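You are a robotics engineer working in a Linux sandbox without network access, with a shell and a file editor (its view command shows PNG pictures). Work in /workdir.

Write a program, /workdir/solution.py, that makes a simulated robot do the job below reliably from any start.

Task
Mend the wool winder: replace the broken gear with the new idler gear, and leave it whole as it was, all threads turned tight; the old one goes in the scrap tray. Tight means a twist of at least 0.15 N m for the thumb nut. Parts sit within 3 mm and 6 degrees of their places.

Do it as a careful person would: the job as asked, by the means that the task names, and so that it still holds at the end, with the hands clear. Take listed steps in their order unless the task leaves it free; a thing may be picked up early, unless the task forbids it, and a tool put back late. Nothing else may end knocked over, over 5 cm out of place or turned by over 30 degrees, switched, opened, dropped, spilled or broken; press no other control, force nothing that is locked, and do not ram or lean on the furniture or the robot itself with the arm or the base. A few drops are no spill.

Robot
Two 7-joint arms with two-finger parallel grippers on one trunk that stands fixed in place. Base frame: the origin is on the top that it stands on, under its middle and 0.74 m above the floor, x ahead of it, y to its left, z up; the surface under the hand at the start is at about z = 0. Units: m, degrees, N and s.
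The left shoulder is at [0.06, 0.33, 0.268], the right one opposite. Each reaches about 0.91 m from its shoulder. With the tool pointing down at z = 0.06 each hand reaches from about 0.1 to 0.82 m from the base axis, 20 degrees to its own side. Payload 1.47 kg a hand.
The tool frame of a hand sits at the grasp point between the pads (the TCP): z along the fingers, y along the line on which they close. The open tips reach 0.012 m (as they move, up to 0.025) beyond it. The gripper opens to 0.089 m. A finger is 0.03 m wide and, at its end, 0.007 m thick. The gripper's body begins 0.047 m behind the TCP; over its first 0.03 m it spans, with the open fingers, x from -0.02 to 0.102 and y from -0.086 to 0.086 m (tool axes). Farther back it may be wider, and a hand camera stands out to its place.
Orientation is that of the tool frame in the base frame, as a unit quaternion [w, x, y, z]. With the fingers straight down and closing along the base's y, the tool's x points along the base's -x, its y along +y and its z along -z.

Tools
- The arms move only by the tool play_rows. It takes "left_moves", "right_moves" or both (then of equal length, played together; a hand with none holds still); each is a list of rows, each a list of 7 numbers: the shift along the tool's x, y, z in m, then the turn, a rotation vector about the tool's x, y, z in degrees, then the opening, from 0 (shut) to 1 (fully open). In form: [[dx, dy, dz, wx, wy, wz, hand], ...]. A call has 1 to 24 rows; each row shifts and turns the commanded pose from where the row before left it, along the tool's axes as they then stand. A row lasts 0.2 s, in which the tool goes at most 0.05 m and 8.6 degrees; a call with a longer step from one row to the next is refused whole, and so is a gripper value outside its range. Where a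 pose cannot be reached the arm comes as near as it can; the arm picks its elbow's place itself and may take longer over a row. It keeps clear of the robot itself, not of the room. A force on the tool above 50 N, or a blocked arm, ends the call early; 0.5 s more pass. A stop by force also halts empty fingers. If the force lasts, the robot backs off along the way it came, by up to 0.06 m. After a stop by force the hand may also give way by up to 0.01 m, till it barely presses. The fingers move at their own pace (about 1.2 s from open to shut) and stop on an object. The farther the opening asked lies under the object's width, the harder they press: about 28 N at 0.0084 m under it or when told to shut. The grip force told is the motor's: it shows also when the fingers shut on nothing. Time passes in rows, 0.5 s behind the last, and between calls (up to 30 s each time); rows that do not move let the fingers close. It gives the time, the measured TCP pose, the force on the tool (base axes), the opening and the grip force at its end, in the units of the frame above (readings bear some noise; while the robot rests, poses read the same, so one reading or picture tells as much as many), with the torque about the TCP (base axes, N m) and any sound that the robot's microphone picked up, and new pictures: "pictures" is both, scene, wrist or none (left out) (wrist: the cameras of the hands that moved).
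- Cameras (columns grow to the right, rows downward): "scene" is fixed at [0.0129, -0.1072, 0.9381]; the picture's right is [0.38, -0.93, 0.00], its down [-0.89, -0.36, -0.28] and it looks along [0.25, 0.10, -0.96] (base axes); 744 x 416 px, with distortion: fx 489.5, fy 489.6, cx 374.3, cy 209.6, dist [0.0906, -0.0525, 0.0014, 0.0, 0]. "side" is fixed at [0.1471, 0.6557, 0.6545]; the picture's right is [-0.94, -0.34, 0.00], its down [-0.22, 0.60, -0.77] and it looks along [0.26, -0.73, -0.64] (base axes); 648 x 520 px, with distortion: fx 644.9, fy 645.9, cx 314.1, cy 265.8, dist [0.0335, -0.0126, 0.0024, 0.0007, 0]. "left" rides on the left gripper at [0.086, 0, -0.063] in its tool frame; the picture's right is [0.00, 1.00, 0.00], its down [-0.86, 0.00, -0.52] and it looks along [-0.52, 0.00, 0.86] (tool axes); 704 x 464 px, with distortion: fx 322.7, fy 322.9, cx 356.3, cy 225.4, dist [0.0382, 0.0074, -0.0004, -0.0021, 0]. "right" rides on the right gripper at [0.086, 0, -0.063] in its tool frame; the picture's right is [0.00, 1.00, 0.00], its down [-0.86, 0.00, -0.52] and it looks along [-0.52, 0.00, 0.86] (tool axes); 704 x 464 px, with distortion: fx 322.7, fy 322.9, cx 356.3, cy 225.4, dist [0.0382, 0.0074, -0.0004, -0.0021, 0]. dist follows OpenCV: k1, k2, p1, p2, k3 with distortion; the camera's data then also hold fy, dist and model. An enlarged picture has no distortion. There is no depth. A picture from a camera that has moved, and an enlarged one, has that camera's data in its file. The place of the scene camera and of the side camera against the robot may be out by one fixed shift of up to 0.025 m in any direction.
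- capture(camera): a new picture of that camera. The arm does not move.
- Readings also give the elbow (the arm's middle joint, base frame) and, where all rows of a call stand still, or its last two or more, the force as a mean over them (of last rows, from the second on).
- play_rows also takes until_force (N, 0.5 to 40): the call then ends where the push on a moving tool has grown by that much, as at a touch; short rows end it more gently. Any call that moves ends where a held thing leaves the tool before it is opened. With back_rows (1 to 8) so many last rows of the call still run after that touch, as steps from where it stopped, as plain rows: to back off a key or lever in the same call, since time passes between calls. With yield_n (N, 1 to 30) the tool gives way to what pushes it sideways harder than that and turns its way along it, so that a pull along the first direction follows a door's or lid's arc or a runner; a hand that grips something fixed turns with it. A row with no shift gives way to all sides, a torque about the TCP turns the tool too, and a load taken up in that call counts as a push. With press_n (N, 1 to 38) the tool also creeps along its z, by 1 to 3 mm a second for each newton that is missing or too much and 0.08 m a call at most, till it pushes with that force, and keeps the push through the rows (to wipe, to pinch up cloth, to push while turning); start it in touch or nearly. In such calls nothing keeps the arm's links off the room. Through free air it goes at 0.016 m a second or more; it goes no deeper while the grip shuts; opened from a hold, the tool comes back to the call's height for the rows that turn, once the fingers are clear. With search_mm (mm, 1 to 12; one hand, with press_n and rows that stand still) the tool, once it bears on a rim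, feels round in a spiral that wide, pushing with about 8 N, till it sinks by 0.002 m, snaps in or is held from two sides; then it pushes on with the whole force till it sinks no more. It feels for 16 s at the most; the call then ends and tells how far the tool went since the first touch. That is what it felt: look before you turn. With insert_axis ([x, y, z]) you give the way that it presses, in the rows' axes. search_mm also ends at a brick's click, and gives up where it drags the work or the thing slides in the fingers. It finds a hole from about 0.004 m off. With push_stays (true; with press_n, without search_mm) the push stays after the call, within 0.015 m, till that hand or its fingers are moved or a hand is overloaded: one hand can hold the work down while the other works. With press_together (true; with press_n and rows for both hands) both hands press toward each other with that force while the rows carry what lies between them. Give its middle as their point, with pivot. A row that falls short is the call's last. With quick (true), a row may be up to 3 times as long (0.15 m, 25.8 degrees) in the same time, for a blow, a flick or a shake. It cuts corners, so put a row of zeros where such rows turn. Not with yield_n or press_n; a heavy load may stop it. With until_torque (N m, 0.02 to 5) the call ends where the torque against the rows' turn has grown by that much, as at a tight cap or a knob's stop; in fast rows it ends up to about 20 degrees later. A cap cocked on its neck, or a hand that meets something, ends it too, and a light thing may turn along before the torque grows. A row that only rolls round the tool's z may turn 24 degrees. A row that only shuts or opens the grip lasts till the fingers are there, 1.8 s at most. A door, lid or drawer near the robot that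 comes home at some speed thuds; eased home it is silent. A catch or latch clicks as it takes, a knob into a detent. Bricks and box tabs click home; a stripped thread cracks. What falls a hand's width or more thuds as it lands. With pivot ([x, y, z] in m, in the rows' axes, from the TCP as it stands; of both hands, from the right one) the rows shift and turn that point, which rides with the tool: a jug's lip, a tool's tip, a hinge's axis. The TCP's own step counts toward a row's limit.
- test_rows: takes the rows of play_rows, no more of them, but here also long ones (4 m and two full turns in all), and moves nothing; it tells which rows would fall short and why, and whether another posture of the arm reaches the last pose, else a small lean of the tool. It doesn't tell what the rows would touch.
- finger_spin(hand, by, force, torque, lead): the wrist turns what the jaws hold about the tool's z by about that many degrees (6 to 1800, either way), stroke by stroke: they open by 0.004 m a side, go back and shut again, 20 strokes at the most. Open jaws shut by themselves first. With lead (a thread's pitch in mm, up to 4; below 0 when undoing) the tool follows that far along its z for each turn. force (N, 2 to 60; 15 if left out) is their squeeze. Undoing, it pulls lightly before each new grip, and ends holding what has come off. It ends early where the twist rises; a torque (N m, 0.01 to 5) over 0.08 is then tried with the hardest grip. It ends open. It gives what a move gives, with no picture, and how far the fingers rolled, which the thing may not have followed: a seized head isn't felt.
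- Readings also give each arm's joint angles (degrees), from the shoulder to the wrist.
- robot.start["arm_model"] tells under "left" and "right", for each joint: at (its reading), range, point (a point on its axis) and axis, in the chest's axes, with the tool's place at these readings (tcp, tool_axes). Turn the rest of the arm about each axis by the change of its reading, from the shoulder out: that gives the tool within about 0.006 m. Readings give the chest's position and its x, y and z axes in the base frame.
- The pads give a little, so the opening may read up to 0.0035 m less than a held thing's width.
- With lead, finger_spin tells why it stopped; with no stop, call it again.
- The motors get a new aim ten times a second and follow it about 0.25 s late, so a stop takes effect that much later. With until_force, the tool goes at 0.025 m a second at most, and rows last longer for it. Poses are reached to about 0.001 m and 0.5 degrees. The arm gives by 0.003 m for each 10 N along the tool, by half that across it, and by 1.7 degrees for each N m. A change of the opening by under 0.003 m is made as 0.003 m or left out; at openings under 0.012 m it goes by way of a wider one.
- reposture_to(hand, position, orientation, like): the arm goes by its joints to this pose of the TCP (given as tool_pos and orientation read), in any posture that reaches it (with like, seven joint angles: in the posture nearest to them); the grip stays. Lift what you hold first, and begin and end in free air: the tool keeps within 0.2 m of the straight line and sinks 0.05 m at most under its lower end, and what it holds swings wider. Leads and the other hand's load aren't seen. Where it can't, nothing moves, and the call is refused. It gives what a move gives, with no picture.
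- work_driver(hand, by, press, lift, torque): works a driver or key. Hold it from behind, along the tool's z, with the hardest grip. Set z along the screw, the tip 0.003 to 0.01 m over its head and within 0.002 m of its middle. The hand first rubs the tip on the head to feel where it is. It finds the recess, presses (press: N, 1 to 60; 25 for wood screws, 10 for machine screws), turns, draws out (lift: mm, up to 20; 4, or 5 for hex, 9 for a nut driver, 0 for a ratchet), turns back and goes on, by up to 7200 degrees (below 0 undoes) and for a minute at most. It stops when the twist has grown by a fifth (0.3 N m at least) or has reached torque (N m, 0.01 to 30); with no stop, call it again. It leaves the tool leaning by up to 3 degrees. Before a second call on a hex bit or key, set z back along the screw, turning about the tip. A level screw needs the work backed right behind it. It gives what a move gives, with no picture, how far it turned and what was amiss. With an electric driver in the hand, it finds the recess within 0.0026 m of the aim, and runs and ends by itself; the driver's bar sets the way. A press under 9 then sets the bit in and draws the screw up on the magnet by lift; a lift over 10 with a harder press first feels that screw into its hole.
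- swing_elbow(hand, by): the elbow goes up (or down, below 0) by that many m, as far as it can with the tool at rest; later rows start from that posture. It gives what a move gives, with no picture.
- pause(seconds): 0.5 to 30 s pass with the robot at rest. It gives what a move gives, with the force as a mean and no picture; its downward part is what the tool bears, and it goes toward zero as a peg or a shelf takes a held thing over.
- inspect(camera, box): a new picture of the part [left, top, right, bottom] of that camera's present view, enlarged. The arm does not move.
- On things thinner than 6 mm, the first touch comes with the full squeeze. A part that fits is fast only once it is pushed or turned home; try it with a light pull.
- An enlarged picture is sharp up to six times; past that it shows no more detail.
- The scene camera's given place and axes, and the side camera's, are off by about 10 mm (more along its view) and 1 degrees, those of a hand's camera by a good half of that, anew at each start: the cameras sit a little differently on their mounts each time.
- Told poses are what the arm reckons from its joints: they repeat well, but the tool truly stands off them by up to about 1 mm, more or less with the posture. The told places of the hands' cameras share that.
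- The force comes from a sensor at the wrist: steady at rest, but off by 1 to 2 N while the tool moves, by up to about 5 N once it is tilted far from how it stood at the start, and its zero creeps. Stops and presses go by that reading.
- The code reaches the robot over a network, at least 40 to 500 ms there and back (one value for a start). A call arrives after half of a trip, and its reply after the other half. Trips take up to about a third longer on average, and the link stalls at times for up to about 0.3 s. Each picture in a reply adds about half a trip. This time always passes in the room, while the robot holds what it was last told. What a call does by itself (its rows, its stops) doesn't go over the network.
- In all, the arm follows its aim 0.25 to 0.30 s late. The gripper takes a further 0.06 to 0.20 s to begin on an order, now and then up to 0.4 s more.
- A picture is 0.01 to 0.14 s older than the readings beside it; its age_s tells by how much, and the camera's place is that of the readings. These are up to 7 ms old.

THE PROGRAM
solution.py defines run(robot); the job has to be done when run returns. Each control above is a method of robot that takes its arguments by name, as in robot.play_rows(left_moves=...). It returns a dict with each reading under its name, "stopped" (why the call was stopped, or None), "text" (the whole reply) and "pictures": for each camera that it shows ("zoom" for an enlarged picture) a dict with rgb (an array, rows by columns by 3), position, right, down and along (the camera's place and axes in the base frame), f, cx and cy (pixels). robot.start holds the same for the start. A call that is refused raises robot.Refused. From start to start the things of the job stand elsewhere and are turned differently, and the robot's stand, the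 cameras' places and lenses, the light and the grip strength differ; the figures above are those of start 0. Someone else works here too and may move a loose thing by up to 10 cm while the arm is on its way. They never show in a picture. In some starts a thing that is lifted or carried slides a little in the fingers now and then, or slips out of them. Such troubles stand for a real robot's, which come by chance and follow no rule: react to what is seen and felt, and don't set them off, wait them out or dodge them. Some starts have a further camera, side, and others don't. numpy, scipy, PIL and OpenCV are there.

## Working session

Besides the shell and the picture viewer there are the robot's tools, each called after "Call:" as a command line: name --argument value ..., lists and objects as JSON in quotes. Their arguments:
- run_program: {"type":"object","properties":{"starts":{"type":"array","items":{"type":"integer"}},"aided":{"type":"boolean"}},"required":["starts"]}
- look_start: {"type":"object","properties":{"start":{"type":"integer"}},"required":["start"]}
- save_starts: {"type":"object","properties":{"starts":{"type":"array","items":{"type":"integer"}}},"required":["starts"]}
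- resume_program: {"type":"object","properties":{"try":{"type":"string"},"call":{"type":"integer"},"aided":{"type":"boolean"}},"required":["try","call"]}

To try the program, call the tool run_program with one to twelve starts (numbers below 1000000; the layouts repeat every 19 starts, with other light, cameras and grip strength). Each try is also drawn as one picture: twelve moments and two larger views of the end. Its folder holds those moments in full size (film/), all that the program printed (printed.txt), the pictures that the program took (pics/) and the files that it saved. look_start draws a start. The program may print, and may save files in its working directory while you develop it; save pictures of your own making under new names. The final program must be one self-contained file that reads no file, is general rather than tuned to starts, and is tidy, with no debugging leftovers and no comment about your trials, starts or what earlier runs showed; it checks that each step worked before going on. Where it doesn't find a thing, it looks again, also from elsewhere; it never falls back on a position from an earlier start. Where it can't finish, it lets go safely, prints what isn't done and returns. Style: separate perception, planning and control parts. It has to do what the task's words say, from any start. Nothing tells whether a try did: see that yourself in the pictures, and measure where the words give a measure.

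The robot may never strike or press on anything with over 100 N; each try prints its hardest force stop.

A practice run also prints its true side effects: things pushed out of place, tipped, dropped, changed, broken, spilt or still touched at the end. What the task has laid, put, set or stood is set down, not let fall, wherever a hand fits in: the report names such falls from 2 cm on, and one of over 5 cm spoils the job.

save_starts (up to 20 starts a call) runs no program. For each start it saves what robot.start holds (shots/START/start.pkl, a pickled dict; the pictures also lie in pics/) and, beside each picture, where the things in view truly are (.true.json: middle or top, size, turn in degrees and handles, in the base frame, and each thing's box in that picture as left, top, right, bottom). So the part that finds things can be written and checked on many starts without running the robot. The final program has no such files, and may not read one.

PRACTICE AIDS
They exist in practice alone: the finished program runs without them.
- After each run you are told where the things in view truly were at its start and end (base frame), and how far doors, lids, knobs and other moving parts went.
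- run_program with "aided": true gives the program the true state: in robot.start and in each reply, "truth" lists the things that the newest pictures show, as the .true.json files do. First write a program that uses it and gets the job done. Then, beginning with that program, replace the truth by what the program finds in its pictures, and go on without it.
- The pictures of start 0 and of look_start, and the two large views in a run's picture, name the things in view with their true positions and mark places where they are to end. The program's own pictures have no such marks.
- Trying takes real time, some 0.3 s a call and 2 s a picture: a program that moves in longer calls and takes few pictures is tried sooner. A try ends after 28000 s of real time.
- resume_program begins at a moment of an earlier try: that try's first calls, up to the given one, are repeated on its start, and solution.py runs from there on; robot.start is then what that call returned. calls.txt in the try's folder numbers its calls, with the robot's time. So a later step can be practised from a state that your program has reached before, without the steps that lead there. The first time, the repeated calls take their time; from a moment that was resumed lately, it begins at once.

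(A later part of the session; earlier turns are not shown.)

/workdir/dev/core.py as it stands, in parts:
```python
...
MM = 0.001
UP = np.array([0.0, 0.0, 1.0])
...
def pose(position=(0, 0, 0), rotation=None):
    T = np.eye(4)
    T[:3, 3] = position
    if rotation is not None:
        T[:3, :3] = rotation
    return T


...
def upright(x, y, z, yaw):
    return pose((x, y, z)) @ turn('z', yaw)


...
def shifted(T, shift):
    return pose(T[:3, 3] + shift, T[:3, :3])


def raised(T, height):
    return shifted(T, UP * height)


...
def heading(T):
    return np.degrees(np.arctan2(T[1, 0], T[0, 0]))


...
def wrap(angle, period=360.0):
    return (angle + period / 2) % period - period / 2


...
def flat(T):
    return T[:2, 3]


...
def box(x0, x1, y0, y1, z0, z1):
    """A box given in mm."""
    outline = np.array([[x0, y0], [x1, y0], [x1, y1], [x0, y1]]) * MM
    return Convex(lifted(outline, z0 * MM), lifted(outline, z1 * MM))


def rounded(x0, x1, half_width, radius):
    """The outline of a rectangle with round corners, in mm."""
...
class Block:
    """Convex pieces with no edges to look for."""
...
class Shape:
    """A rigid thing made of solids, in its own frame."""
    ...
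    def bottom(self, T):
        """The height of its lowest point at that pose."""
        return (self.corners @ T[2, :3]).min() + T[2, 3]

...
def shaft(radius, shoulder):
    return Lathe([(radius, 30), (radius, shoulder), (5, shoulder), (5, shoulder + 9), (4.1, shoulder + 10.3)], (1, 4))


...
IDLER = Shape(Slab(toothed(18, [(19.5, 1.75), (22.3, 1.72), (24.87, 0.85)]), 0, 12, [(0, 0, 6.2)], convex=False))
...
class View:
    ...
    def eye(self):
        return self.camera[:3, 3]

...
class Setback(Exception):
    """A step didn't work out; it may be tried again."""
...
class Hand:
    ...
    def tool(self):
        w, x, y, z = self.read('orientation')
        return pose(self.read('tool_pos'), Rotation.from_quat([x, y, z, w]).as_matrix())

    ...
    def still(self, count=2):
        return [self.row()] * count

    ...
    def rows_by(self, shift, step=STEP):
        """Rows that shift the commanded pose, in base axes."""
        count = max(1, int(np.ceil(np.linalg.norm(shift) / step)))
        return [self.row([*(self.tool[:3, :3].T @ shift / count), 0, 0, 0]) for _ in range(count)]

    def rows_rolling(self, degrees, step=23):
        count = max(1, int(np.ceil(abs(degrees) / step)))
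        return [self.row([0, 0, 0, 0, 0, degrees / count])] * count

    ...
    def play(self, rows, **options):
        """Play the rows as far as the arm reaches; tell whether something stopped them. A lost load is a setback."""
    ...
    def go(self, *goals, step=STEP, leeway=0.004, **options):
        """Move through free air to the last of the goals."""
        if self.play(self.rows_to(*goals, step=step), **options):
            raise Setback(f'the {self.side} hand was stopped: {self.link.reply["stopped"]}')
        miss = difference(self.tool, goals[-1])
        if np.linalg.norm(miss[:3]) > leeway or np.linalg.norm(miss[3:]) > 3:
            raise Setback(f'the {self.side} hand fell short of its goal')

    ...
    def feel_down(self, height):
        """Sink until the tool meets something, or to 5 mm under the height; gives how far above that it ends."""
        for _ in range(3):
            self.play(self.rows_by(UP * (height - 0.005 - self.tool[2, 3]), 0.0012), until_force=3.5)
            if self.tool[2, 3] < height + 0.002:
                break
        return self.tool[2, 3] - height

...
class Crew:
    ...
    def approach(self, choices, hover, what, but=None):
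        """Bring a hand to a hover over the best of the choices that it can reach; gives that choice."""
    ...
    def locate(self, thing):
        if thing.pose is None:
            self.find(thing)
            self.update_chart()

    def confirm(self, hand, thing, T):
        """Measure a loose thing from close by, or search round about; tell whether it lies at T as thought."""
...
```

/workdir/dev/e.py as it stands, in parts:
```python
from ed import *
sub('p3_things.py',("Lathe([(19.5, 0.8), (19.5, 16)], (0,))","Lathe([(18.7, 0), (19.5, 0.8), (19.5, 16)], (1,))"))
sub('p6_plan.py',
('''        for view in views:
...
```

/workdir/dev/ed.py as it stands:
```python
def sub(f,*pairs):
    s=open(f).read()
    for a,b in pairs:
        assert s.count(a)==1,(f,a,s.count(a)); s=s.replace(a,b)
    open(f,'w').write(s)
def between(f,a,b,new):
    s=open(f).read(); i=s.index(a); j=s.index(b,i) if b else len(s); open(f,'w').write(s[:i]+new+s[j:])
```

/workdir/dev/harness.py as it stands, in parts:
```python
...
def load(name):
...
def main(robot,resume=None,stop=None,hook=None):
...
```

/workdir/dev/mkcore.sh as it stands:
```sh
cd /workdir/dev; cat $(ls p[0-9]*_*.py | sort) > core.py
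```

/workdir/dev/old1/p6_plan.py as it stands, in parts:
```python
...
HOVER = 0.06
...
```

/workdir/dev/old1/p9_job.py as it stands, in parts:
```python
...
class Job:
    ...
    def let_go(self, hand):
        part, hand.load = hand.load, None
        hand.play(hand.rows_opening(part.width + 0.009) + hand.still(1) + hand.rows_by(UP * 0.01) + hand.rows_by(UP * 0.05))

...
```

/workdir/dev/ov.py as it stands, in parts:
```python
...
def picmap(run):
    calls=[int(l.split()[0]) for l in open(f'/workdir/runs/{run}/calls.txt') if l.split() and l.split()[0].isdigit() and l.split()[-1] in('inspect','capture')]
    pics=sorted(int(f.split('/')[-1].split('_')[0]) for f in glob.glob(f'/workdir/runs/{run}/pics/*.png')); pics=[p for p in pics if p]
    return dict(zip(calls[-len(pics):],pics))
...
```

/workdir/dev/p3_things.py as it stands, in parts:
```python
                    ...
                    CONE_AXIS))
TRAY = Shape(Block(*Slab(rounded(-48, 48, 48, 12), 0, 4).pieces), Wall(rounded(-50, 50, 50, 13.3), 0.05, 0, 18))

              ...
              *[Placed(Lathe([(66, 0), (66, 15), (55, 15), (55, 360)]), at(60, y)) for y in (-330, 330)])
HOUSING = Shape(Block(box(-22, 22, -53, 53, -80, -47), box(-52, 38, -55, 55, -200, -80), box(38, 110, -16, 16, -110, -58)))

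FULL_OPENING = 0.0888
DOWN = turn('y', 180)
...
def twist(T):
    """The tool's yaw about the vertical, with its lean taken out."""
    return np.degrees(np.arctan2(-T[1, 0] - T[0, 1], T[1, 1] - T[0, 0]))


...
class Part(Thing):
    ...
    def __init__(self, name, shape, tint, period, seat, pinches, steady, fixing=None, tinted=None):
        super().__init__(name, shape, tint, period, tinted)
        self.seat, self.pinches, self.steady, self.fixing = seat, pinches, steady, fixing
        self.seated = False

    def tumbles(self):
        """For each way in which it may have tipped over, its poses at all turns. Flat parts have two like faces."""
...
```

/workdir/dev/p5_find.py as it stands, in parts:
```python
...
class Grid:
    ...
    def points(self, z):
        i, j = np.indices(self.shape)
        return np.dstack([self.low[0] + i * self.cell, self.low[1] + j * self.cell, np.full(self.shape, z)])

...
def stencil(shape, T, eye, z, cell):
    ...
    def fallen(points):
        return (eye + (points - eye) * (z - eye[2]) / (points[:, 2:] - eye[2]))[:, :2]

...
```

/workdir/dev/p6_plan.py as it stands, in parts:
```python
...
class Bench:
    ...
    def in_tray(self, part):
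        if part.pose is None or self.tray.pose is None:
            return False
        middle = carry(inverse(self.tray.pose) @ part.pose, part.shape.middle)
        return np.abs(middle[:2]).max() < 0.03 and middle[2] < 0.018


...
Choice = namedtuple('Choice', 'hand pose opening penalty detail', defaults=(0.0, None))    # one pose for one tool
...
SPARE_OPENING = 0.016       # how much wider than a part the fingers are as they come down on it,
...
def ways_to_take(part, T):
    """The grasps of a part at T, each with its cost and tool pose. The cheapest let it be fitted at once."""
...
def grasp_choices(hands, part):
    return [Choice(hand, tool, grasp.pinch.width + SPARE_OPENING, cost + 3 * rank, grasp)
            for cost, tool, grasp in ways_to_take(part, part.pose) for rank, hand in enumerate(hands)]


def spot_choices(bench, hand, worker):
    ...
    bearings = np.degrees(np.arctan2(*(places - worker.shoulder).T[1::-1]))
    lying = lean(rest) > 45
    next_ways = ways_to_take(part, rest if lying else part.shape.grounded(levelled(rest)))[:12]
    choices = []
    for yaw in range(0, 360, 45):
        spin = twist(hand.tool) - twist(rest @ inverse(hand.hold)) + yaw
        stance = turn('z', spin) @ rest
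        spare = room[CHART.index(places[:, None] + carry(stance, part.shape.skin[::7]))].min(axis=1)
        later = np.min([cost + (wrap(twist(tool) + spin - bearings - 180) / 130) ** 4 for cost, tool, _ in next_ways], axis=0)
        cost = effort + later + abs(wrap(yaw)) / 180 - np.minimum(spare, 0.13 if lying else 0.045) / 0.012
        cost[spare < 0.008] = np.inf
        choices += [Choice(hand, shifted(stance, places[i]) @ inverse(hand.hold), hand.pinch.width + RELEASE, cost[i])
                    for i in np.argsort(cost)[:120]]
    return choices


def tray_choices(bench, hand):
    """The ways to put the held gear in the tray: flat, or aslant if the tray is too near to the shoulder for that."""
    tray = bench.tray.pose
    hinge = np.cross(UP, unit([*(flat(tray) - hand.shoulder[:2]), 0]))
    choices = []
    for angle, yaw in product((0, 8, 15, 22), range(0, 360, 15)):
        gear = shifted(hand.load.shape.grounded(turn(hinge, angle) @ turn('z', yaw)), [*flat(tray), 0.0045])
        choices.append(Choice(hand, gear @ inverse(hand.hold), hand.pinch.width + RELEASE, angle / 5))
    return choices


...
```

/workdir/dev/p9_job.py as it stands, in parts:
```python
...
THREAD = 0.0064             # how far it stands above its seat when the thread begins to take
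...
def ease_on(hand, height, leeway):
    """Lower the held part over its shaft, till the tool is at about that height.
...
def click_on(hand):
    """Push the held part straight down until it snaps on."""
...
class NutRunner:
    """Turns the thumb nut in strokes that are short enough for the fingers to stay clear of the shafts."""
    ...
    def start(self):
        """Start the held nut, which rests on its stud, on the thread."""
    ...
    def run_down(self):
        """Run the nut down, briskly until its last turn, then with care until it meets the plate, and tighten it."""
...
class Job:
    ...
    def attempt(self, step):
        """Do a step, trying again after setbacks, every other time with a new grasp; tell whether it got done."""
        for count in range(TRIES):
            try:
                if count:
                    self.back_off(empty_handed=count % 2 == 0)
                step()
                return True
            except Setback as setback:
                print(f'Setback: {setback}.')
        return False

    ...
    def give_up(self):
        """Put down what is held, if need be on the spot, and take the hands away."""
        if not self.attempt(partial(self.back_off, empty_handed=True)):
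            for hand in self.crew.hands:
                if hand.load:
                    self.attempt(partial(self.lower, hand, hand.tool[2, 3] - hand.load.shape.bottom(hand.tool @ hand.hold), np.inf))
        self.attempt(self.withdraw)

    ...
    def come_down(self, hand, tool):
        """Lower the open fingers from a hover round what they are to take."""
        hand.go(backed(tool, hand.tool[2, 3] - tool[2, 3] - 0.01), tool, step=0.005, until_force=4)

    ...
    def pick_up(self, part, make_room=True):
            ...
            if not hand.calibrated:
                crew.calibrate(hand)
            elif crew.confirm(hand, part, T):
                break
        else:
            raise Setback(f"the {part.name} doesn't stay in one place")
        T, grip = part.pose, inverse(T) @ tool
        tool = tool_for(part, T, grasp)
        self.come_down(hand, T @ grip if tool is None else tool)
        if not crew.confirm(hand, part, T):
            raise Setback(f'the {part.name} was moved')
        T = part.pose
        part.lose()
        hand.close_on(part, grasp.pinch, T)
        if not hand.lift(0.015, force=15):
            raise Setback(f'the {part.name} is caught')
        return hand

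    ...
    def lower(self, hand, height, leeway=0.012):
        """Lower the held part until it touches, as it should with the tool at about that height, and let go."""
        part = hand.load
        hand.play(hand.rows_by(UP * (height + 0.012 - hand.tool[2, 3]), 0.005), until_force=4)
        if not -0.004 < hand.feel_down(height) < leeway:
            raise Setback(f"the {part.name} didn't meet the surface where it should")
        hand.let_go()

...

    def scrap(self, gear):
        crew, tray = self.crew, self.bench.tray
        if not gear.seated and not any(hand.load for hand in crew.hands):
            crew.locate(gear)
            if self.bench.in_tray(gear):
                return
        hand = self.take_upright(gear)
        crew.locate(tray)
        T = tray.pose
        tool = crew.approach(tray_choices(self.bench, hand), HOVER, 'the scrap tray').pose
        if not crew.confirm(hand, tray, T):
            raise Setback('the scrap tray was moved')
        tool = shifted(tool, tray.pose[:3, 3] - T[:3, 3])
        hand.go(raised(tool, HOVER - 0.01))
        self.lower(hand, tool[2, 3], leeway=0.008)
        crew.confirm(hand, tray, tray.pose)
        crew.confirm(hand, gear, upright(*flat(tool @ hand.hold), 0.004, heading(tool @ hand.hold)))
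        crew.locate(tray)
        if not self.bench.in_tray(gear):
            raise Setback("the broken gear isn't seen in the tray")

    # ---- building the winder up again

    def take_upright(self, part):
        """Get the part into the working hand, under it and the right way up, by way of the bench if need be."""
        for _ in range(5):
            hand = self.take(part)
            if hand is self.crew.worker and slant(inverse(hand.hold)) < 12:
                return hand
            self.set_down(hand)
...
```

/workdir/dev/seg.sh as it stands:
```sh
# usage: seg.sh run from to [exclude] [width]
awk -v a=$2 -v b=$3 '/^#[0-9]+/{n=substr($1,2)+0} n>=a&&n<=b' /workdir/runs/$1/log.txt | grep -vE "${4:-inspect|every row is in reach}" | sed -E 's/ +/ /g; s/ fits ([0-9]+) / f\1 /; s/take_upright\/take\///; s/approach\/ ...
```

```bash
cd /workdir; sh dev/seg.sh 039_start17 262 345 "inspect|every row|rank|raise_elbow|go r|pick_up|set_down|say|two_str|run_down r|reach_back" 300 | sed 's/fit\///; s/j3 .* j7 -*[0-9]*//; s/ d \[[^]]*\]//; s/ n [0-9]* tint.*mid//' | tail -32
```

```text
 rec bridge plate OK (365.48 -0.96 76.99 | -0.3 0.3 89.4) score 0.83 [365.59 11.06 81.32] T[366. 11. 81.] yaw -91.0 tilt 0
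 fit winder (365.11 -2.67 0.10 | 0.0 0.0 90.0) score 0.81 n 65 mount 
#269 546s ease_on r (364.50 7.80 75.20 | -0.5 0.6 -90.0) F [1.1 0.7 1.1] Tz 0.010 w 31.9/28 
#270 548s ease_on/feel_down r (364.70 7.90 74.10 | -0.3 0.6 -89.9) F [ 2.2 1.8 -1.1] Tz 0.020 w 31.9/28  TOUCH
#271 549s ease_on/feel_down r (364.80 8.00 74.20 | -0.6 0.4 -89.8) F [ 1.9 1.3 -0.5] Tz 0.020 w 31.9/27  TOUCH
#272 551s ease_on/feel_down r (364.60 8.00 71.00 | -0.4 0.6 -89.8) F [ 1.3 1. -0.4] Tz 0.020 w 31.9/28  TOUCH
#273 560s ease_on r (365.00 9.40 59.00 | -0.5 0.3 -89.2) F [ 1. -0.6 1.1] Tz -0.030 w 31.9/28  the right tool went since the first touch: [0.0004, 0.0013, -0.0004] stopped in row 2 (right hand): it sank and bears again, or is held from two sides; the commanded pose is now the measure
#274 562s ease_on/feel_down r (365.10 9.40 59.00 | -0.5 0.3 -89.2) F [ 0.4 -0.3 1.6] Tz 0.010 w 31.9/28  TOUCH
 rec bridge plate OK (364.99 -1.76 32.18 | 0 0.1 90.8) score 0.94 [364.83 10.25 36.56] T[365. 10. 36.] yaw -89.0 tilt 0
#278 _run_module_as_main/_run_code capture scene 
=== step 8 fit the thumb nut call 278 real 410 cpu 5
 rec thumb nut OK (162.30 -41.96 -0.00 | 0 0 90.4) score 0.89 [162.3 -41.96 6.95] T[162. -42. 7.] yaw -10.0 tilt 0
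 rec thumb nut OK (162.02 -42.27 -0.00 | 0 0 90.3) score 0.89 [162.02 -42.27 6.95] T[162. -42. 7.] yaw -10.0 tilt 0
 rec thumb nut OK (365.59 -2.52 76.56 | 0 -0.1 120.0) score 0.87 [365.6 -2.53 83.51] T[365. -2. 83.] yaw 19.0 tilt 0
 fit winder (365.29 -2.28 0.03 | -0.1 0.0 90.3) score 0.77 n 485 mount 
#291 587s ease_on r (364.10 -3.10 92.70 | 0.2 -0.3 -89.5) F [-0.1 -0.1 -0.1] Tz 0.010 w 23.5/28 
#292 591s ease_on/feel_down r (365.10 -2.60 76.90 | 0.3 -0.3 -89.5) F [0.7 0. 0.6] Tz -0.020 w 23.5/28  TOUCH
#293 593s start r (365.30 -2.60 76.80 | 0.1 -0.1 -135.0) F [ 1.5 -2.2 2.9] Tz 0.020 w 23.5/28 
#294 595s start/_comes_up/lift r (365.30 -2.70 76.80 | 0.1 -0.1 -135.0) F [0.7 0.2 0.3] Tz 0.000 w 23.5/28  TOUCH
#295 596s start/_comes_up r (365.30 -2.70 76.80 | 0.1 -0.1 -135.0) F [ 1.8 -1.9 0.5] Tz 0.010 w 23.5/28 
#329 727s run_down/_tighten r (364.70 -1.90 69.30 | -0.1 -0.1 -44.7) F [ 0.4 -0.1 0.6] Tz 0.000 w 33.6/0 
#330 728s run_down/_tighten/set_opening r (364.70 -2.00 69.30 | -0.2 -0.1 -44.7) F [-0.4 -0.4 0.2] Tz 0.010 w 24.0/26 
#331 730s run_down/_tighten r (364.80 -1.90 69.30 | -0.2 -0.1 -50.3) F [ 0.1 -0.2 -0.2] Tz 0.090 w 24.0/26 
#332 731s run_down/_tighten r (364.80 -1.80 69.30 | -0.2 -0.1 -56.3) F [-0.7 -0.9 1. ] Tz 0.150 w 24.0/27 
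#333 732s run_down/_tighten r (365.00 -2.10 69.30 | -0.2 0.0 -62.5) F [-0.1 -0.1 0.2] Tz 0.080 w 23.5/26 
#334 734s run_down/_tighten r (364.80 -1.50 69.20 | -0.2 0.0 -68.4) F [0.6 0.7 0.1] Tz 0.100 w 23.3/25 
#335 735s run_down/_tighten r (365.10 -2.10 69.30 | 0.0 0.2 -74.6) F [0.2 0.4 0.2] Tz 0.200 w 23.3/25 
#336 737s run_down/_tighten r (365.10 -1.90 69.30 | 0.0 0.2 -80.3) F [ 0.2 0.3 -0. ] Tz 0.260 w 23.3/25 
 rec thumb nut OK (365.29 -3.13 40.20 | -0.4 -0.3 120.3) score 0.79 [365.27 -3.18 47.15] T[365. -3. 47.] yaw -3.0 tilt 0
#340 _run_module_as_main/_run_code capture scene 
```

```bash
cd /workdir/dev; python3 - <<'E'
from ed import *
between('p9_job.py',"def ease_on(","def click_on(",'''def ease_on(hand, height):
    """Lower the held part over its shaft, till the tool is at about that height.

    If it catches on the way, a gear is turned to and fro until its teeth mesh, and other parts feel round for the shaft."""
    part = hand.load
    leeway = 0.004 if part.fixing else 0.002
    hand.play(hand.rows_by(UP * (height + 0.016 - hand.tool[2, 3]), 0.004), until_force=3.5)
    gap = hand.feel_down(height)
    for angle in (4, -8, 12, -16) if part.shape is IDLER else (None,):
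        if gap < leeway:
            break
        if angle:
            hand.play(hand.rows_by(UP * (height + 0.014 - hand.tool[2, 3])) + hand.rows_rolling(angle) + hand.still(1))
        else:
            hand.play(hand.still(), press_n=5, search_mm=3)
        gap = hand.feel_down(height)
    if not -0.004 < gap < leeway:
        raise Setback(f'the {part.name} stops {gap / MM:.0f} mm above its seat')


''')
between('p9_job.py',"        if part.fixing == 'thread':\n            ease_on","        hand.let_go()\n        if not crew.shows",'''        ease_on(hand, tool[2, 3] + {'thread': THREAD, 'click': 0.001, None: 0.0}[part.fixing])
        if part.fixing == 'click':
            click_on(hand)
        elif part.fixing == 'thread':
            runner = NutRunner(hand, part, winder @ part.seat)
            runner.start()
            runner.run_down()
''')
E
sh mkcore.sh; cd ..; cat > solution.py <<'E'
import sys; sys.path.insert(0,'/workdir/dev')
import harness; from drops import *
def hook(job,P):
    S=[]
    for name,pitch,h in (('thumb nut',60,0.07),('thumb nut',70,0.10),('thumb nut',45,0.14),('bridge plate',50,0.10)):
        S+=[('drop',partial(drop,job,P,name,pitch,h))]
    S+=[('recover',partial(recover,job,'thumb nut')),('recover',partial(recover,job,'bridge plate'))]
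    return S
def run(robot): harness.main(robot,resume='/workdir/runs/032_start17/state05.pkl',hook=hook)
E
```

```text
(no output)
```

Call:
resume_program --try "032_start17" --call 138 --aided true

```text
start 17: the program ran to its end; ended at 400 s after 54 calls; force stops 0; side effects: none; picture: runs/040_start17/film.png
truly, at the start (base frame, m): drive gear middle [0.365, 0.045, 0.043], turned -90.0 degrees; spindle gear middle [0.365, -0.039, 0.042], turned -90.0 degrees; idler gear middle [0.207, 0.064, 0.006], turned -148.0 degrees; bridge plate middle [0.365, 0.009, 0.036], turned -90.0 degrees; thumb nut middle [0.365, -0.003, 0.048], turned -90.0 degrees; crank middle [0.365, 0.059, 0.077], turned -90.0 degrees; winding cone middle [0.365, -0.043, 0.104], turned -90.0 degrees; broken gear middle [0.365, -0.003, 0.024], turned -90.0 degrees; dish top [0.244, -0.138, 0.004], turned -96.0 degrees; wool winder leaflet middle [0.579, 0.1, 0.133], turned -90.0 degrees; scrap tray middle [0.244, -0.138, 0.009], turned -96.0 degrees; finial middle [0.355, 0.34, 0.015], turned -180.0 degrees
truly, at the end (base frame, m): drive gear middle [0.365, 0.045, 0.043], turned -90.0 degrees; spindle gear middle [0.365, -0.039, 0.042], turned -90.0 degrees; idler gear middle [0.207, 0.064, 0.006], turned -148.0 degrees; bridge plate middle [0.318, -0.246, 0.005], turned -135.0 degrees; thumb nut middle [0.474, 0.161, 0.012], turned 96.0 degrees; crank middle [0.258, -0.018, 0.019], turned -135.0 degrees; winding cone middle [0.462, -0.199, 0.048], turned -90.0 degrees; broken gear middle [0.365, -0.003, 0.024], turned -90.0 degrees; dish top [0.244, -0.138, 0.004], turned -96.0 degrees; padded arm middle [0.273, 0.484, 0.007], turned -86.0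 degrees; bust section middle [0.408, 0.45, 0.04], turned -100.0 degrees; dress form foot middle [0.335, 0.6, 0.013], turned -90.0 degrees; padded arm middle [0.272, 0.404, 0.007], turned -93.0 degrees; finial middle [0.355, 0.34, 0.015], turned -180.0 degrees; waist section middle [0.265, 0.73, 0.013], turned -105.0 degrees
dropped thumb nut [0.474, 0.161, 0.012] 90
#157 Setback: no hand can get at the thumb nut.
#161 Setback: no hand can get at the thumb nut.
#168 Setback: no hand can get at the thumb nut.
#173 Setback: no hand can get at the thumb nut.
#177 Setback: no hand can get at the thumb nut.
#184 Setback: no hand can get at the thumb nut.
#189 Setback: no hand can get at the thumb nut.
GAVE UP at drop
```

```bash
cd /workdir; cat > solution.py <<'E'
import sys; sys.path.insert(0,'/workdir/dev')
import harness; from drops import *
def hook(job,P):
    S=[]
    for name,pitch,h in (('thumb nut',62,0.035),('thumb nut',70,0.045),('thumb nut',75,0.06),('bridge plate',50,0.10)):
        S+=[('drop',partial(drop,job,P,name,pitch,h,(0.30,0.17)))]
    S+=[('recover',partial(recover,job,'thumb nut')),('recover',partial(recover,job,'bridge plate'))]
    return S
def run(robot): harness.main(robot,resume='/workdir/runs/032_start17/state05.pkl',hook=hook)
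E
```

```text
(no output)
```

Call:
resume_program --try "032_start17" --call 138 --aided true

```text
start 17: the program ran to its end; ended at 608 s after 187 calls; force stops 0; side effects: none; picture: runs/041_start17/film.png
truly, at the start (base frame, m): drive gear middle [0.365, 0.045, 0.043], turned -90.0 degrees; spindle gear middle [0.365, -0.039, 0.042], turned -90.0 degrees; idler gear middle [0.207, 0.064, 0.006], turned -148.0 degrees; bridge plate middle [0.365, 0.009, 0.036], turned -90.0 degrees; thumb nut middle [0.365, -0.003, 0.048], turned -90.0 degrees; crank middle [0.365, 0.059, 0.077], turned -90.0 degrees; winding cone middle [0.365, -0.043, 0.104], turned -90.0 degrees; broken gear middle [0.365, -0.003, 0.024], turned -90.0 degrees; dish top [0.244, -0.138, 0.004], turned -96.0 degrees; wool winder leaflet middle [0.579, 0.1, 0.133], turned -90.0 degrees; scrap tray middle [0.244, -0.138, 0.009], turned -96.0 degrees; finial middle [0.355, 0.34, 0.015], turned -180.0 degrees
truly, at the end (base frame, m): drive gear middle [0.365, 0.045, 0.043], turned -90.0 degrees; spindle gear middle [0.365, -0.039, 0.042], turned -90.0 degrees; idler gear middle [0.207, 0.064, 0.006], turned -148.0 degrees; bridge plate middle [0.329, 0.215, 0.004], turned -112.0 degrees; thumb nut middle [0.283, 0.178, 0.007], turned 140.0 degrees; crank middle [0.258, -0.018, 0.019], turned -135.0 degrees; winding cone middle [0.462, -0.199, 0.048], turned -90.0 degrees; broken gear middle [0.365, -0.003, 0.024], turned -90.0 degrees; dish top [0.244, -0.138, 0.004], turned -96.0 degrees; padded arm middle [0.273, 0.484, 0.007], turned -86.0 degrees; bust section middle [0.408, 0.45, 0.04], turned -100.0 degrees; dress form foot middle [0.335, 0.6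, 0.013], turned -90.0 degrees; padded arm middle [0.272, 0.404, 0.007], turned -93.0 degrees; finial middle [0.355, 0.34, 0.015], turned -180.0 degrees; waist section middle [0.265, 0.73, 0.013], turned -105.0 degrees
dropped thumb nut [0.306, 0.179, 0.007] 0
dropped thumb nut [0.303, 0.176, 0.007] 0
#191 Setback: the right hand was stopped: stopped in row 11 (right hand): the arm was blocked; the commanded pose is now the measured one.
dropped thumb nut [0.283, 0.178, 0.007] 0
dropped bridge plate [0.327, 0.212, 0.005] 0
#289 Setback: the right hand was stopped: stopped in row 16 (right hand): the force on the tool changed by as much as was asked; the commanded pose now lies on the row's line, as far along as the tool got.
#294 Setback: the right hand was stopped: stopped in row 15 (right hand): the force on the tool changed by as much as was asked; the commanded pose now lies on the row's line, as far along as the tool got.
#299 Setback: the right hand was stopped: stopped in row 16 (right hand): the force on the tool changed by as much as was asked; the commanded pose now lies on the row's line, as far along as the tool got.
#304 Setback: the right hand was stopped: stopped in row 15 (right hand): the force on the tool changed by as much as was asked; the commanded pose now lies on the row's line, as far along as the tool got.
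#310 Setback: the right hand was stopped: stopped in row 15 (right hand): the force on the tool changed by as much as was asked; the commanded pose now lies on the row's line, as far along as the tool got.
#315 Setback: the right hand was stopped: stopped in row 16 (right hand): the force on the tool changed by as much as was asked; the commanded pose now lies on the row's line, as far along as the tool got.
#320 Setback: the right hand was stopped: stopped in row 16 (right hand): the force on the tool changed by as much as was asked; the commanded pose now lies on the row's line, as far along as the tool got.
GAVE UP at recover
```

```bash
cd /workdir; sh dev/seg.sh 041_start17 184 196 "inspect|every row" 250 | sed 's/drop\///; s/pick_up\///;  s/ d \[[^]]*\]//; s/ n [0-9]* tint.*mid//'; sh dev/seg.sh 041_start17 276 296 "inspect|every row" 200 | sed 's/recover\///; s/pick_up\///;  s/ d \[[^]]*\]//; s/ n [0-9]* tint.*mid//'; python3 - <<'E'
import sys; sys.path.insert(0,'/workdir/dev')
from ov import *
pm=picmap('041_start17'); c=[k for k in pm if 282<k<292]; print(c)
ims=[cv2.imread(glob.glob('runs/041_start17/pics/%03d_*.png'%pm[k])[0]) for k in c[:2]]
cv2.imwrite('/tmp/m.png',np.hstack([cv2.resize(i,(600,400)) for i in ims]))
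E
```

```text
#184 396s close_on/set_opening r (303.30 176.00 29.50 | -0.1 -0.1 -104.8) F [ 0.3 0. -0.2] Tz 0.010 w 23.3/28 j3 152 j7 -27
#185 398s lift r (303.90 176.30 44.80 | -0.1 -0.1 -104.8) F [ 0.2 0. -0.6] Tz 0.000 w 23.3/28 j3 151 j7 -26
#186 travel/reaches test_rows right hand would fall short: row 12 (row 12: joint 5 at its end (1 is at the shoulder); short by 0.003 m and 7.0 degrees; another posture of the arm reaches the last pose)
#187 travel/reaches test_rows right hand would fall short: row 12, 13 (row 12: joint 5 at its end (1 is at the shoulder); short by 0.0 m and 7.0 degrees; another posture of the arm reaches the last pose)
#188 travel/reaches test_rows right hand would fall short: row 13 (row 13: joint 5 at its end (1 is at the shoulder); short by 0.0 m and 6.0 degrees; another posture of the arm reaches the last pose)
#190 405s travel/go r (322.20 159.60 293.80 | 0.5 63.4 -37.7) F [ 0.1 -0.1 -0.5] Tz 0.000 w 23.3/28 j3 144 j7 -123
 MOVED wool winder leaflet [0.601, 0.1, 0.133] -89.0 -> [0.607, 0.1, 0.133] -88.0 0
#191 408s travel/go r (324.30 157.20 78.30 | 0.8 75.5 -25.4) F [ 0. -0.1 -0.5] Tz -0.010 w 23.3/28 j3 151 j7 -146 the right wrist leant on something, up to 13 N stops so far: 1 stopped in row 11 (right hand): the arm was blocked; the commanded p
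PRINT Setback: the right hand was stopped: stopped in row 11 (right hand): the arm was blocked; the commanded pose is now the measured one.
#192 411s back_off/lift r (324.50 156.80 118.30 | 0.5 75.4 -25.6) F [ 0.1 -0.2 -0.4] Tz -0.030 w 23.3/28 j3 149 j7 -144 stops so far: 1
#193 travel/reaches test_rows right hand would fall short: row 21, 22 (row 21: joint 5 at its end (1 is at the shoulder); short by 0.034 m and 0.0 degrees; another posture of the arm reaches the last pose)
#194 travel/reaches test_rows right hand would fall short: row 19, 20 (row 19: joint 5 at its end (1 is at the shoulder); short by 0.032 m and 0.0 degrees; another posture of the arm reaches the last pose)
#195 travel/reaches test_rows right hand would fall short: row 19, 20 (row 19: joint 5 at its end (1 is at the shoulder); short by 0.032 m and 0.0 degrees; another posture of the arm reaches the last pose)
#276 504s calibrate/go l (488.40 2.00 322.50 | 0 -0.1 -177.6) F [-0.6 -0.1 0.2] Tz -0.040 w 88.8/0 j3 -5 j7 39 stops so far: 1
#277 calibrate/look capture left 
 rank 12 of 12 ('l (392.75 117.51 321.85 | 0.0 0 -102.4) pen 0.0 str 0.2', '') 0.0s
#279 509s calibrate/go l (392.50 116.80 322.00 | 0.2 0.1 -102.3) F [-0.3 -0.2 0.2] Tz -0.020 w 88.8/0 j3 -8 j7 112 stops so far: 1
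#280 calibrate/look capture left 
 rec winder OK (376.43 -1.26 -17.73 | -0.1 1.2 92.5) score 0.54 [376.58 -6.31 45.89] T[365. -3. 24.] yaw -90.0 tilt 0
 rec winder OK (363.94 2.09 -19.06 | 0.1 0.4 89.7) score 0.89 [363.97 -3.92 44.48] T[365. -3. 24.] yaw -90.0 tilt 0
 rec winder OK (359.67 -5.16 -19.62 | -0.2 0.5 89.9) score 0.92 [359.45 -10.98 43.94] T[365. -3. 24.] yaw -90.0 tilt 0
 rec winder OK (365.78 -9.89 -19.96 | -0.7 -0.2 89.9) score 0.88 [364.94 -16.52 43.52] T[365. -3. 24.] yaw -90.0 tilt 0
 fit winder (365.84 -3.41 -0.00 | 0 0 90.2) score 0.91 n 4480 mount [ 1.13 2.63 -20.21 -0.28 -0.29 -0.58]
 rank 637 of 768 ('r (283.26 176.55 29.85 | 0.0 0.0 -112.4) pen 0.2 str 0.0', (-1, 0)) 0.2s
#282 516s approach/park/travel/go l (271.00 520.20 399.50 | -0.1 0 179.9) F [-0.3 -0.1 0.3] Tz -0.020 w 88.8/0 j3 -37 j7 9 stops so far: 1
#283 518s approach/park/travel/raise_elbow l (270.30 520.70 399.80 | 0.0 0.0 179.9) F [-0.4 -0.1 0.1] Tz -0.030 w 88.8/0 j3 -17 j7 -29 stops so far: 1
#285 524s go r (283.40 176.80 208.30 | 0.3 0.1 -112.4) F [ 0.7 -0.2 -0.2] Tz 0.000 w 40.1/0 j3 103 j7 -28 stops so far: 1
#286 525s go r (283.70 177.20 90.80 | 0.1 0.2 -112.4) F [0.4 0.1 0. ] Tz 0.000 w 39.6/0 j3 112 j7 -33 stops so far: 1
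#287 527s raise_elbow r (283.80 178.20 91.50 | 0.1 0.3 -112.3) F [ 0.4 -0.1 0. ] Tz 0.000 w 40.1/0 j3 160 j7 -9 OOR
 rec thumb nut OK (283.18 176.31 -1.22 | -4.8 1.4 0.0) score 0.68 [283.34 176.89 5.71] T[284. 178. 7.] yaw 140.0 tilt 0
#289 532s come_down/go r (283.90 175.70 32.50 | 0.2 -0.3 -112.3) F [0.4 0.2 0.7] Tz 0.020 w 39.6/0 j3 151 j7 -17 stops so far: 1 TOUCH
PRINT Setback: the right hand was stopped: stopped in row 16 (right hand): the force on the tool changed by as much as was asked; the commanded pose now lies on the row's line, as far along as the too
#290 535s back_off/let_go r (283.90 176.30 92.30 | 0.2 -0.3 -112.4) F [ 0.5 0. -0.3] Tz 0.000 w 40.1/0 j3 147 j7 -15 stops so far: 1
 rank 636 of 768 ('r (283.46 176.90 29.03 | 0.0 0.0 -112.5) pen 0.0 str 0.0', (-1, 0)) 0.2s
#292 537s go r (282.80 176.50 88.70 | 0.2 -0.4 -112.4) F [ 0.4 -0.2 -0.4] Tz 0.000 w 39.6/0 j3 147 j7 -15 stops so far: 1
 rec thumb nut OK (283.39 177.79 -0.00 | 0.0 0 0.2) score 0.80 [283.39 177.79 6.95] T[283. 178. 7.] yaw 140.0 tilt 0
#294 542s come_down/go r (283.50 178.40 32.60 | 0 0.2 -112.4) F [0. 0.4 0.8] Tz -0.010 w 39.6/0 j3 151 j7 -18 stops so far: 1 TOUCH
PRINT Setback: the right hand was stopped: stopped in row 15 (right hand): the force on the tool changed by as much as was asked; the commanded pose now lies on the row's line, as far along as the too
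#295 545s back_off/let_go r (284.10 178.20 92.50 | 0 0.2 -112.4) F [ 0.3 0. -0.3] Tz 0.000 w 40.1/0 j3 146 j7 -15 stops so far: 1
 rank 635 of 768 ('r (283.39 177.79 29.03 | 0.0 0.0 -112.5) pen 0.0 str 0.0', (-1, 0)) 0.1s
[288]
```

View /tmp/m.png

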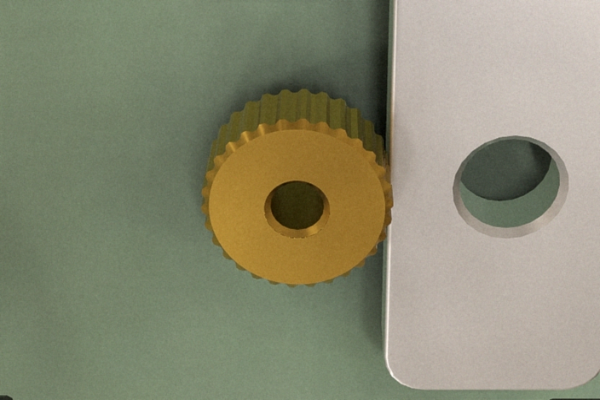

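```bash
cd /workdir; grep -n -B2 -A1 "MOVED wool" runs/041_start17/log.txt | sed -E 's/ d \[[^]]*\]//' | cut -c1-220 | head -30; grep -h "MOVED wool" runs/03[1-9]_*/log.txt runs/040*/log.txt | sort | uniq -c; sh dev/seg.sh 041_start17 138 183 "inspect|every row|rank|rec|cand" 140 | grep -E "j3" | awk '{print $1,$3,$(NF-3),$(NF-2),$(NF-1),$NF}' | cut -c1-80 | head -40
```

```text
42-#168 drop/travel/reaches test_rows every row is in reach
43-#169 369s drop/travel/go r (325.20 159.00 278.30 | -0.3 69.8 -25.8) F [-0.1 -0.2 -0.5] Tz -0.030 w 23.5/28 j3 150 j7 -128
44:    MOVED wool winder leaflet [0.579, 0.1, 0.133] -90.0 -> [0.601, 0.1, 0.133] -89.0 0
45-#170 371s drop/travel/go r (324.80 158.60 63.30 | -0.1 70.0 -25.8) F [ 0.1 -0.3 -0.5] Tz -0.040 w 23.5/28 j3 150 j7 -146
--
72-#189 drop/travel/reaches test_rows every row is in reach
73-#190 405s drop/travel/go r (322.20 159.60 293.80 | 0.5 63.4 -37.7) F [ 0.1 -0.1 -0.5] Tz 0.000 w 23.3/28 j3 144 j7 -123
74:    MOVED wool winder leaflet [0.601, 0.1, 0.133] -89.0 -> [0.607, 0.1, 0.133] -88.0 0
75-#191 408s drop/travel/go r (324.30 157.20 78.30 | 0.8 75.5 -25.4) F [ 0.  -0.1 -0.5] Tz -0.010 w 23.3/28 j3 151 j7 -146 the right wrist leant on something, up to 13 N stops so far: 1 stopped in row 11 (right hand): th
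      1     MOVED wool winder leaflet [0.579, 0.1, 0.133] -90.0 -> [0.601, 0.1, 0.133] -91.0 0
#140 drop/pick_up/go j3 22 j7 2
#142 drop/pick_up/come_down/go j3 25 j7 6
#144 drop/pick_up/close_on/set_opening j3 25 j7 6
#145 drop/pick_up/lift j3 24 j7 4
#147 drop/travel/go j3 -48 j7 42
#148 drop/travel/raise_elbow -6 j7 4 OOR
#149 drop/set_opening j3 -6 j7 4
#150 drop j3 -6 j7 2
#154 drop/locate/find/overlook/go j3 103 j7 54
#155 drop/locate/find/overlook/raise_elbow 134 j7 65 O
#159 drop/pick_up/go j3 149 j7 -39
#161 drop/pick_up/come_down/go j3 149 j7 -35
#163 drop/pick_up/close_on/set_opening j3 149 j7 -36
#164 drop/pick_up/lift j3 148 j7 -35
#169 drop/travel/go j3 150 j7 -128
#170 drop/travel/go j3 150 j7 -146
#171 drop/set_opening j3 150 j7 -146
#172 drop j3 148 j7 -139
#176 drop/locate/find/overlook/go j3 142 j7 -27
#180 drop/pick_up/go j3 150 j7 -23
#182 drop/pick_up/come_down/go j3 152 j7 -27
```

```bash
cd /workdir; python3 - <<'E'
import pickle,numpy as np,glob
np.set_printoptions(precision=3,suppress=True)
s=pickle.load(open(sorted(glob.glob('shots/*/start.pkl'))[0],'rb')); m=s['arm_model']['right']
for p,a,r in zip(m['point'],m['axis'],m['range']): print((np.array(p)-m['tcp'])@np.array(m['tool_axes']).T, np.array(a)@np.array(m['tool_axes']).T,r)
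print(m['tool_axes'], s['right_joint angles'])
E
```

```text
[ 0.303 -0.183  0.119] [ 0.     0.001 -1.   ] [-175.0, 175.0]
[ 0.303 -0.183  0.119] [0.897 0.442 0.001] [-116.0, 118.0]
[ 0.359 -0.296 -0.145] [ 0.191 -0.386 -0.902] [-175.0, 175.0]
[ 0.321 -0.267 -0.166] [ 0.656  0.734 -0.175] [-3.0, 181.0]
[ 0.057 -0.051 -0.247] [-0.747  0.664 -0.014] [-175.0, 175.0]
[ 0.057 -0.051 -0.247] [ 0.664  0.747 -0.   ] [-95.0, 178.0]
[-0.   -0.   -0.15] [-0.  0.  1.] [-175.0, 175.0]
[[-1.0, -0.0027, 0.0003], [-0.0027, 1.0, 0.0009], [-0.0003, 0.0009, -1.0]] [63.9, -25.6, -24.1, 112.7, -10.1, 90.8, -138.4]
```

```bash
cd /workdir/dev; python3 - <<'E'
from ed import *
sub('p3_things.py',("""HOUSING = Shape(Block(box(-22, 22, -53, 53, -80, -47), box(-52, 38, -55, 55, -200, -80), box(38, 110, -16, 16, -110, -58)))
""","""HOUSING = Shape(Block(box(-22, 22, -53, 53, -80, -47), box(-52, 38, -55, 55, -200, -80),
                      box(-55, 55, -55, 55, -300, -200), box(38, 110, -16, 16, -110, -58)))
"""),("        self.seated = False\n","        self.seated = False\n        self.snags = []                                # ways of closing on it in which the fingers met something\n"))
sub('p5_find.py',("(z - eye[2]) / (points[:, 2:] - eye[2])","(eye[2] - z) / np.maximum(eye[2] - points[:, 2:], 0.02)"))
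sub('p6_plan.py',("""    return [Choice(hand, tool, grasp.pinch.width + SPARE_OPENING, cost + 3 * rank, grasp)
            for cost, tool, grasp in ways_to_take(part, part.pose) for rank, hand in enumerate(hands)]
""","""    \"\"\"The ways to pick the loose part up, the first hand being preferred.\"\"\"
    choices = []
    for cost, tool, grasp in ways_to_take(part, part.pose):
        cost += 8 * sum(abs(snag @ tool[:3, 1]) > 0.75 for snag in part.snags)
        choices += [Choice(hand, tool, grasp.pinch.width + SPARE_OPENING, cost + 3 * order, grasp)
                    for order, hand in enumerate(hands)]
    return choices
"""),
("""        later = np.min([cost + (wrap(twist(tool) + spin - bearings - 180) / 130) ** 4 for cost, tool, _ in next_ways], axis=0)
""","""        later = np.min([cost + (wrap(twist(tool) + spin - bearings - 180) / 130) ** 4 for cost, tool, _ in next_ways],
                       axis=0, initial=50)
"""))
sub('p9_job.py',("""                    self.attempt(partial(self.lower, hand, hand.tool[2, 3] - hand.load.shape.bottom(hand.tool @ hand.hold), np.inf))
""","""                    height = hand.tool[2, 3] - hand.load.shape.bottom(hand.tool @ hand.hold)
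                    self.attempt(partial(self.lower, hand, height, leeway=np.inf))
"""),
("""            except Setback as setback:
""","""            except (Setback, ValueError, cv2.error) as setback:
"""),
("""        self.come_down(hand, T @ grip if tool is None else tool)
        if not crew.confirm(hand, part, T):
""","""        part.snags.append(hand.tool[:3, 1])
        self.come_down(hand, T @ grip if tool is None else tool)
        part.snags.clear()
        if not crew.confirm(hand, part, T):
"""))
between('p9_job.py',"    def scrap(self, gear):","    # ---- building the winder",'''    def scrap(self, gear):
        if not self.is_scrapped(gear):
            self.put_in_tray(self.take_upright(gear))
            if not self.is_scrapped(gear):
                raise Setback("the broken gear isn't seen in the tray")

    def is_scrapped(self, gear):
        if gear.seated or any(hand.load for hand in self.crew.hands):
            return False
        self.crew.locate(self.bench.tray)
        self.crew.locate(gear)
        return self.bench.in_tray(gear)

    def put_in_tray(self, hand):
        crew, tray, gear = self.crew, self.bench.tray, hand.load
        crew.locate(tray)
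        T = tray.pose
        tool = crew.approach(tray_choices(self.bench, hand), HOVER, 'the scrap tray').pose
        if not crew.confirm(hand, tray, T):
            raise Setback('the scrap tray was moved')
        tool = shifted(tool, tray.pose[:3, 3] - T[:3, 3])
        hand.go(raised(tool, HOVER - 0.01))
        self.lower(hand, tool[2, 3], leeway=0.008)
        crew.confirm(hand, tray, tray.pose)
        crew.confirm(hand, gear, upright(*flat(tool @ hand.hold), TRAY_FLOOR, heading(tool @ hand.hold)))

''')
sub('p3_things.py',("TRAY = Shape(","TRAY_FLOOR = 0.004\nTRAY = Shape("),("rounded(-48, 48, 48, 12), 0, 4)","rounded(-48, 48, 48, 12), 0, TRAY_FLOOR / MM)"))
sub('p6_plan.py',("[*flat(tray), 0.0045]","[*flat(tray), TRAY_FLOOR]"))
E
sh mkcore.sh; awk 'length>120{print FILENAME":"FNR": "length}' p[0-9]_*.py; cd ..; cat > solution.py <<'E'
import sys; sys.path.insert(0,'/workdir/dev')
import harness
def run(robot): harness.main(robot)
E
sed -i 's/if k not in(.pose.,.last_seen.,.seated.) or/if k not in("pose","last_seen","seated") or/' dev/harness.py; python3 -c "
import sys; sys.path.insert(0,'dev'); import harness"
```

```text
p3_things.py:29: 126
p3_things.py:30: 127
p3_things.py:36: 126
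p3_things.py:118: 122
p3_things.py:152: 122
p3_things.py:159: 123
p5_find.py:144: 122
p6_plan.py:253: 126
p7_control.py:119: 126
p7_control.py:214: 121
p7_control.py:251: 125
p8_crew.py:97: 124
p9_job.py:16: 124
p9_job.py:52: 122
p9_job.py:64: 128
p9_job.py:106: 123
```

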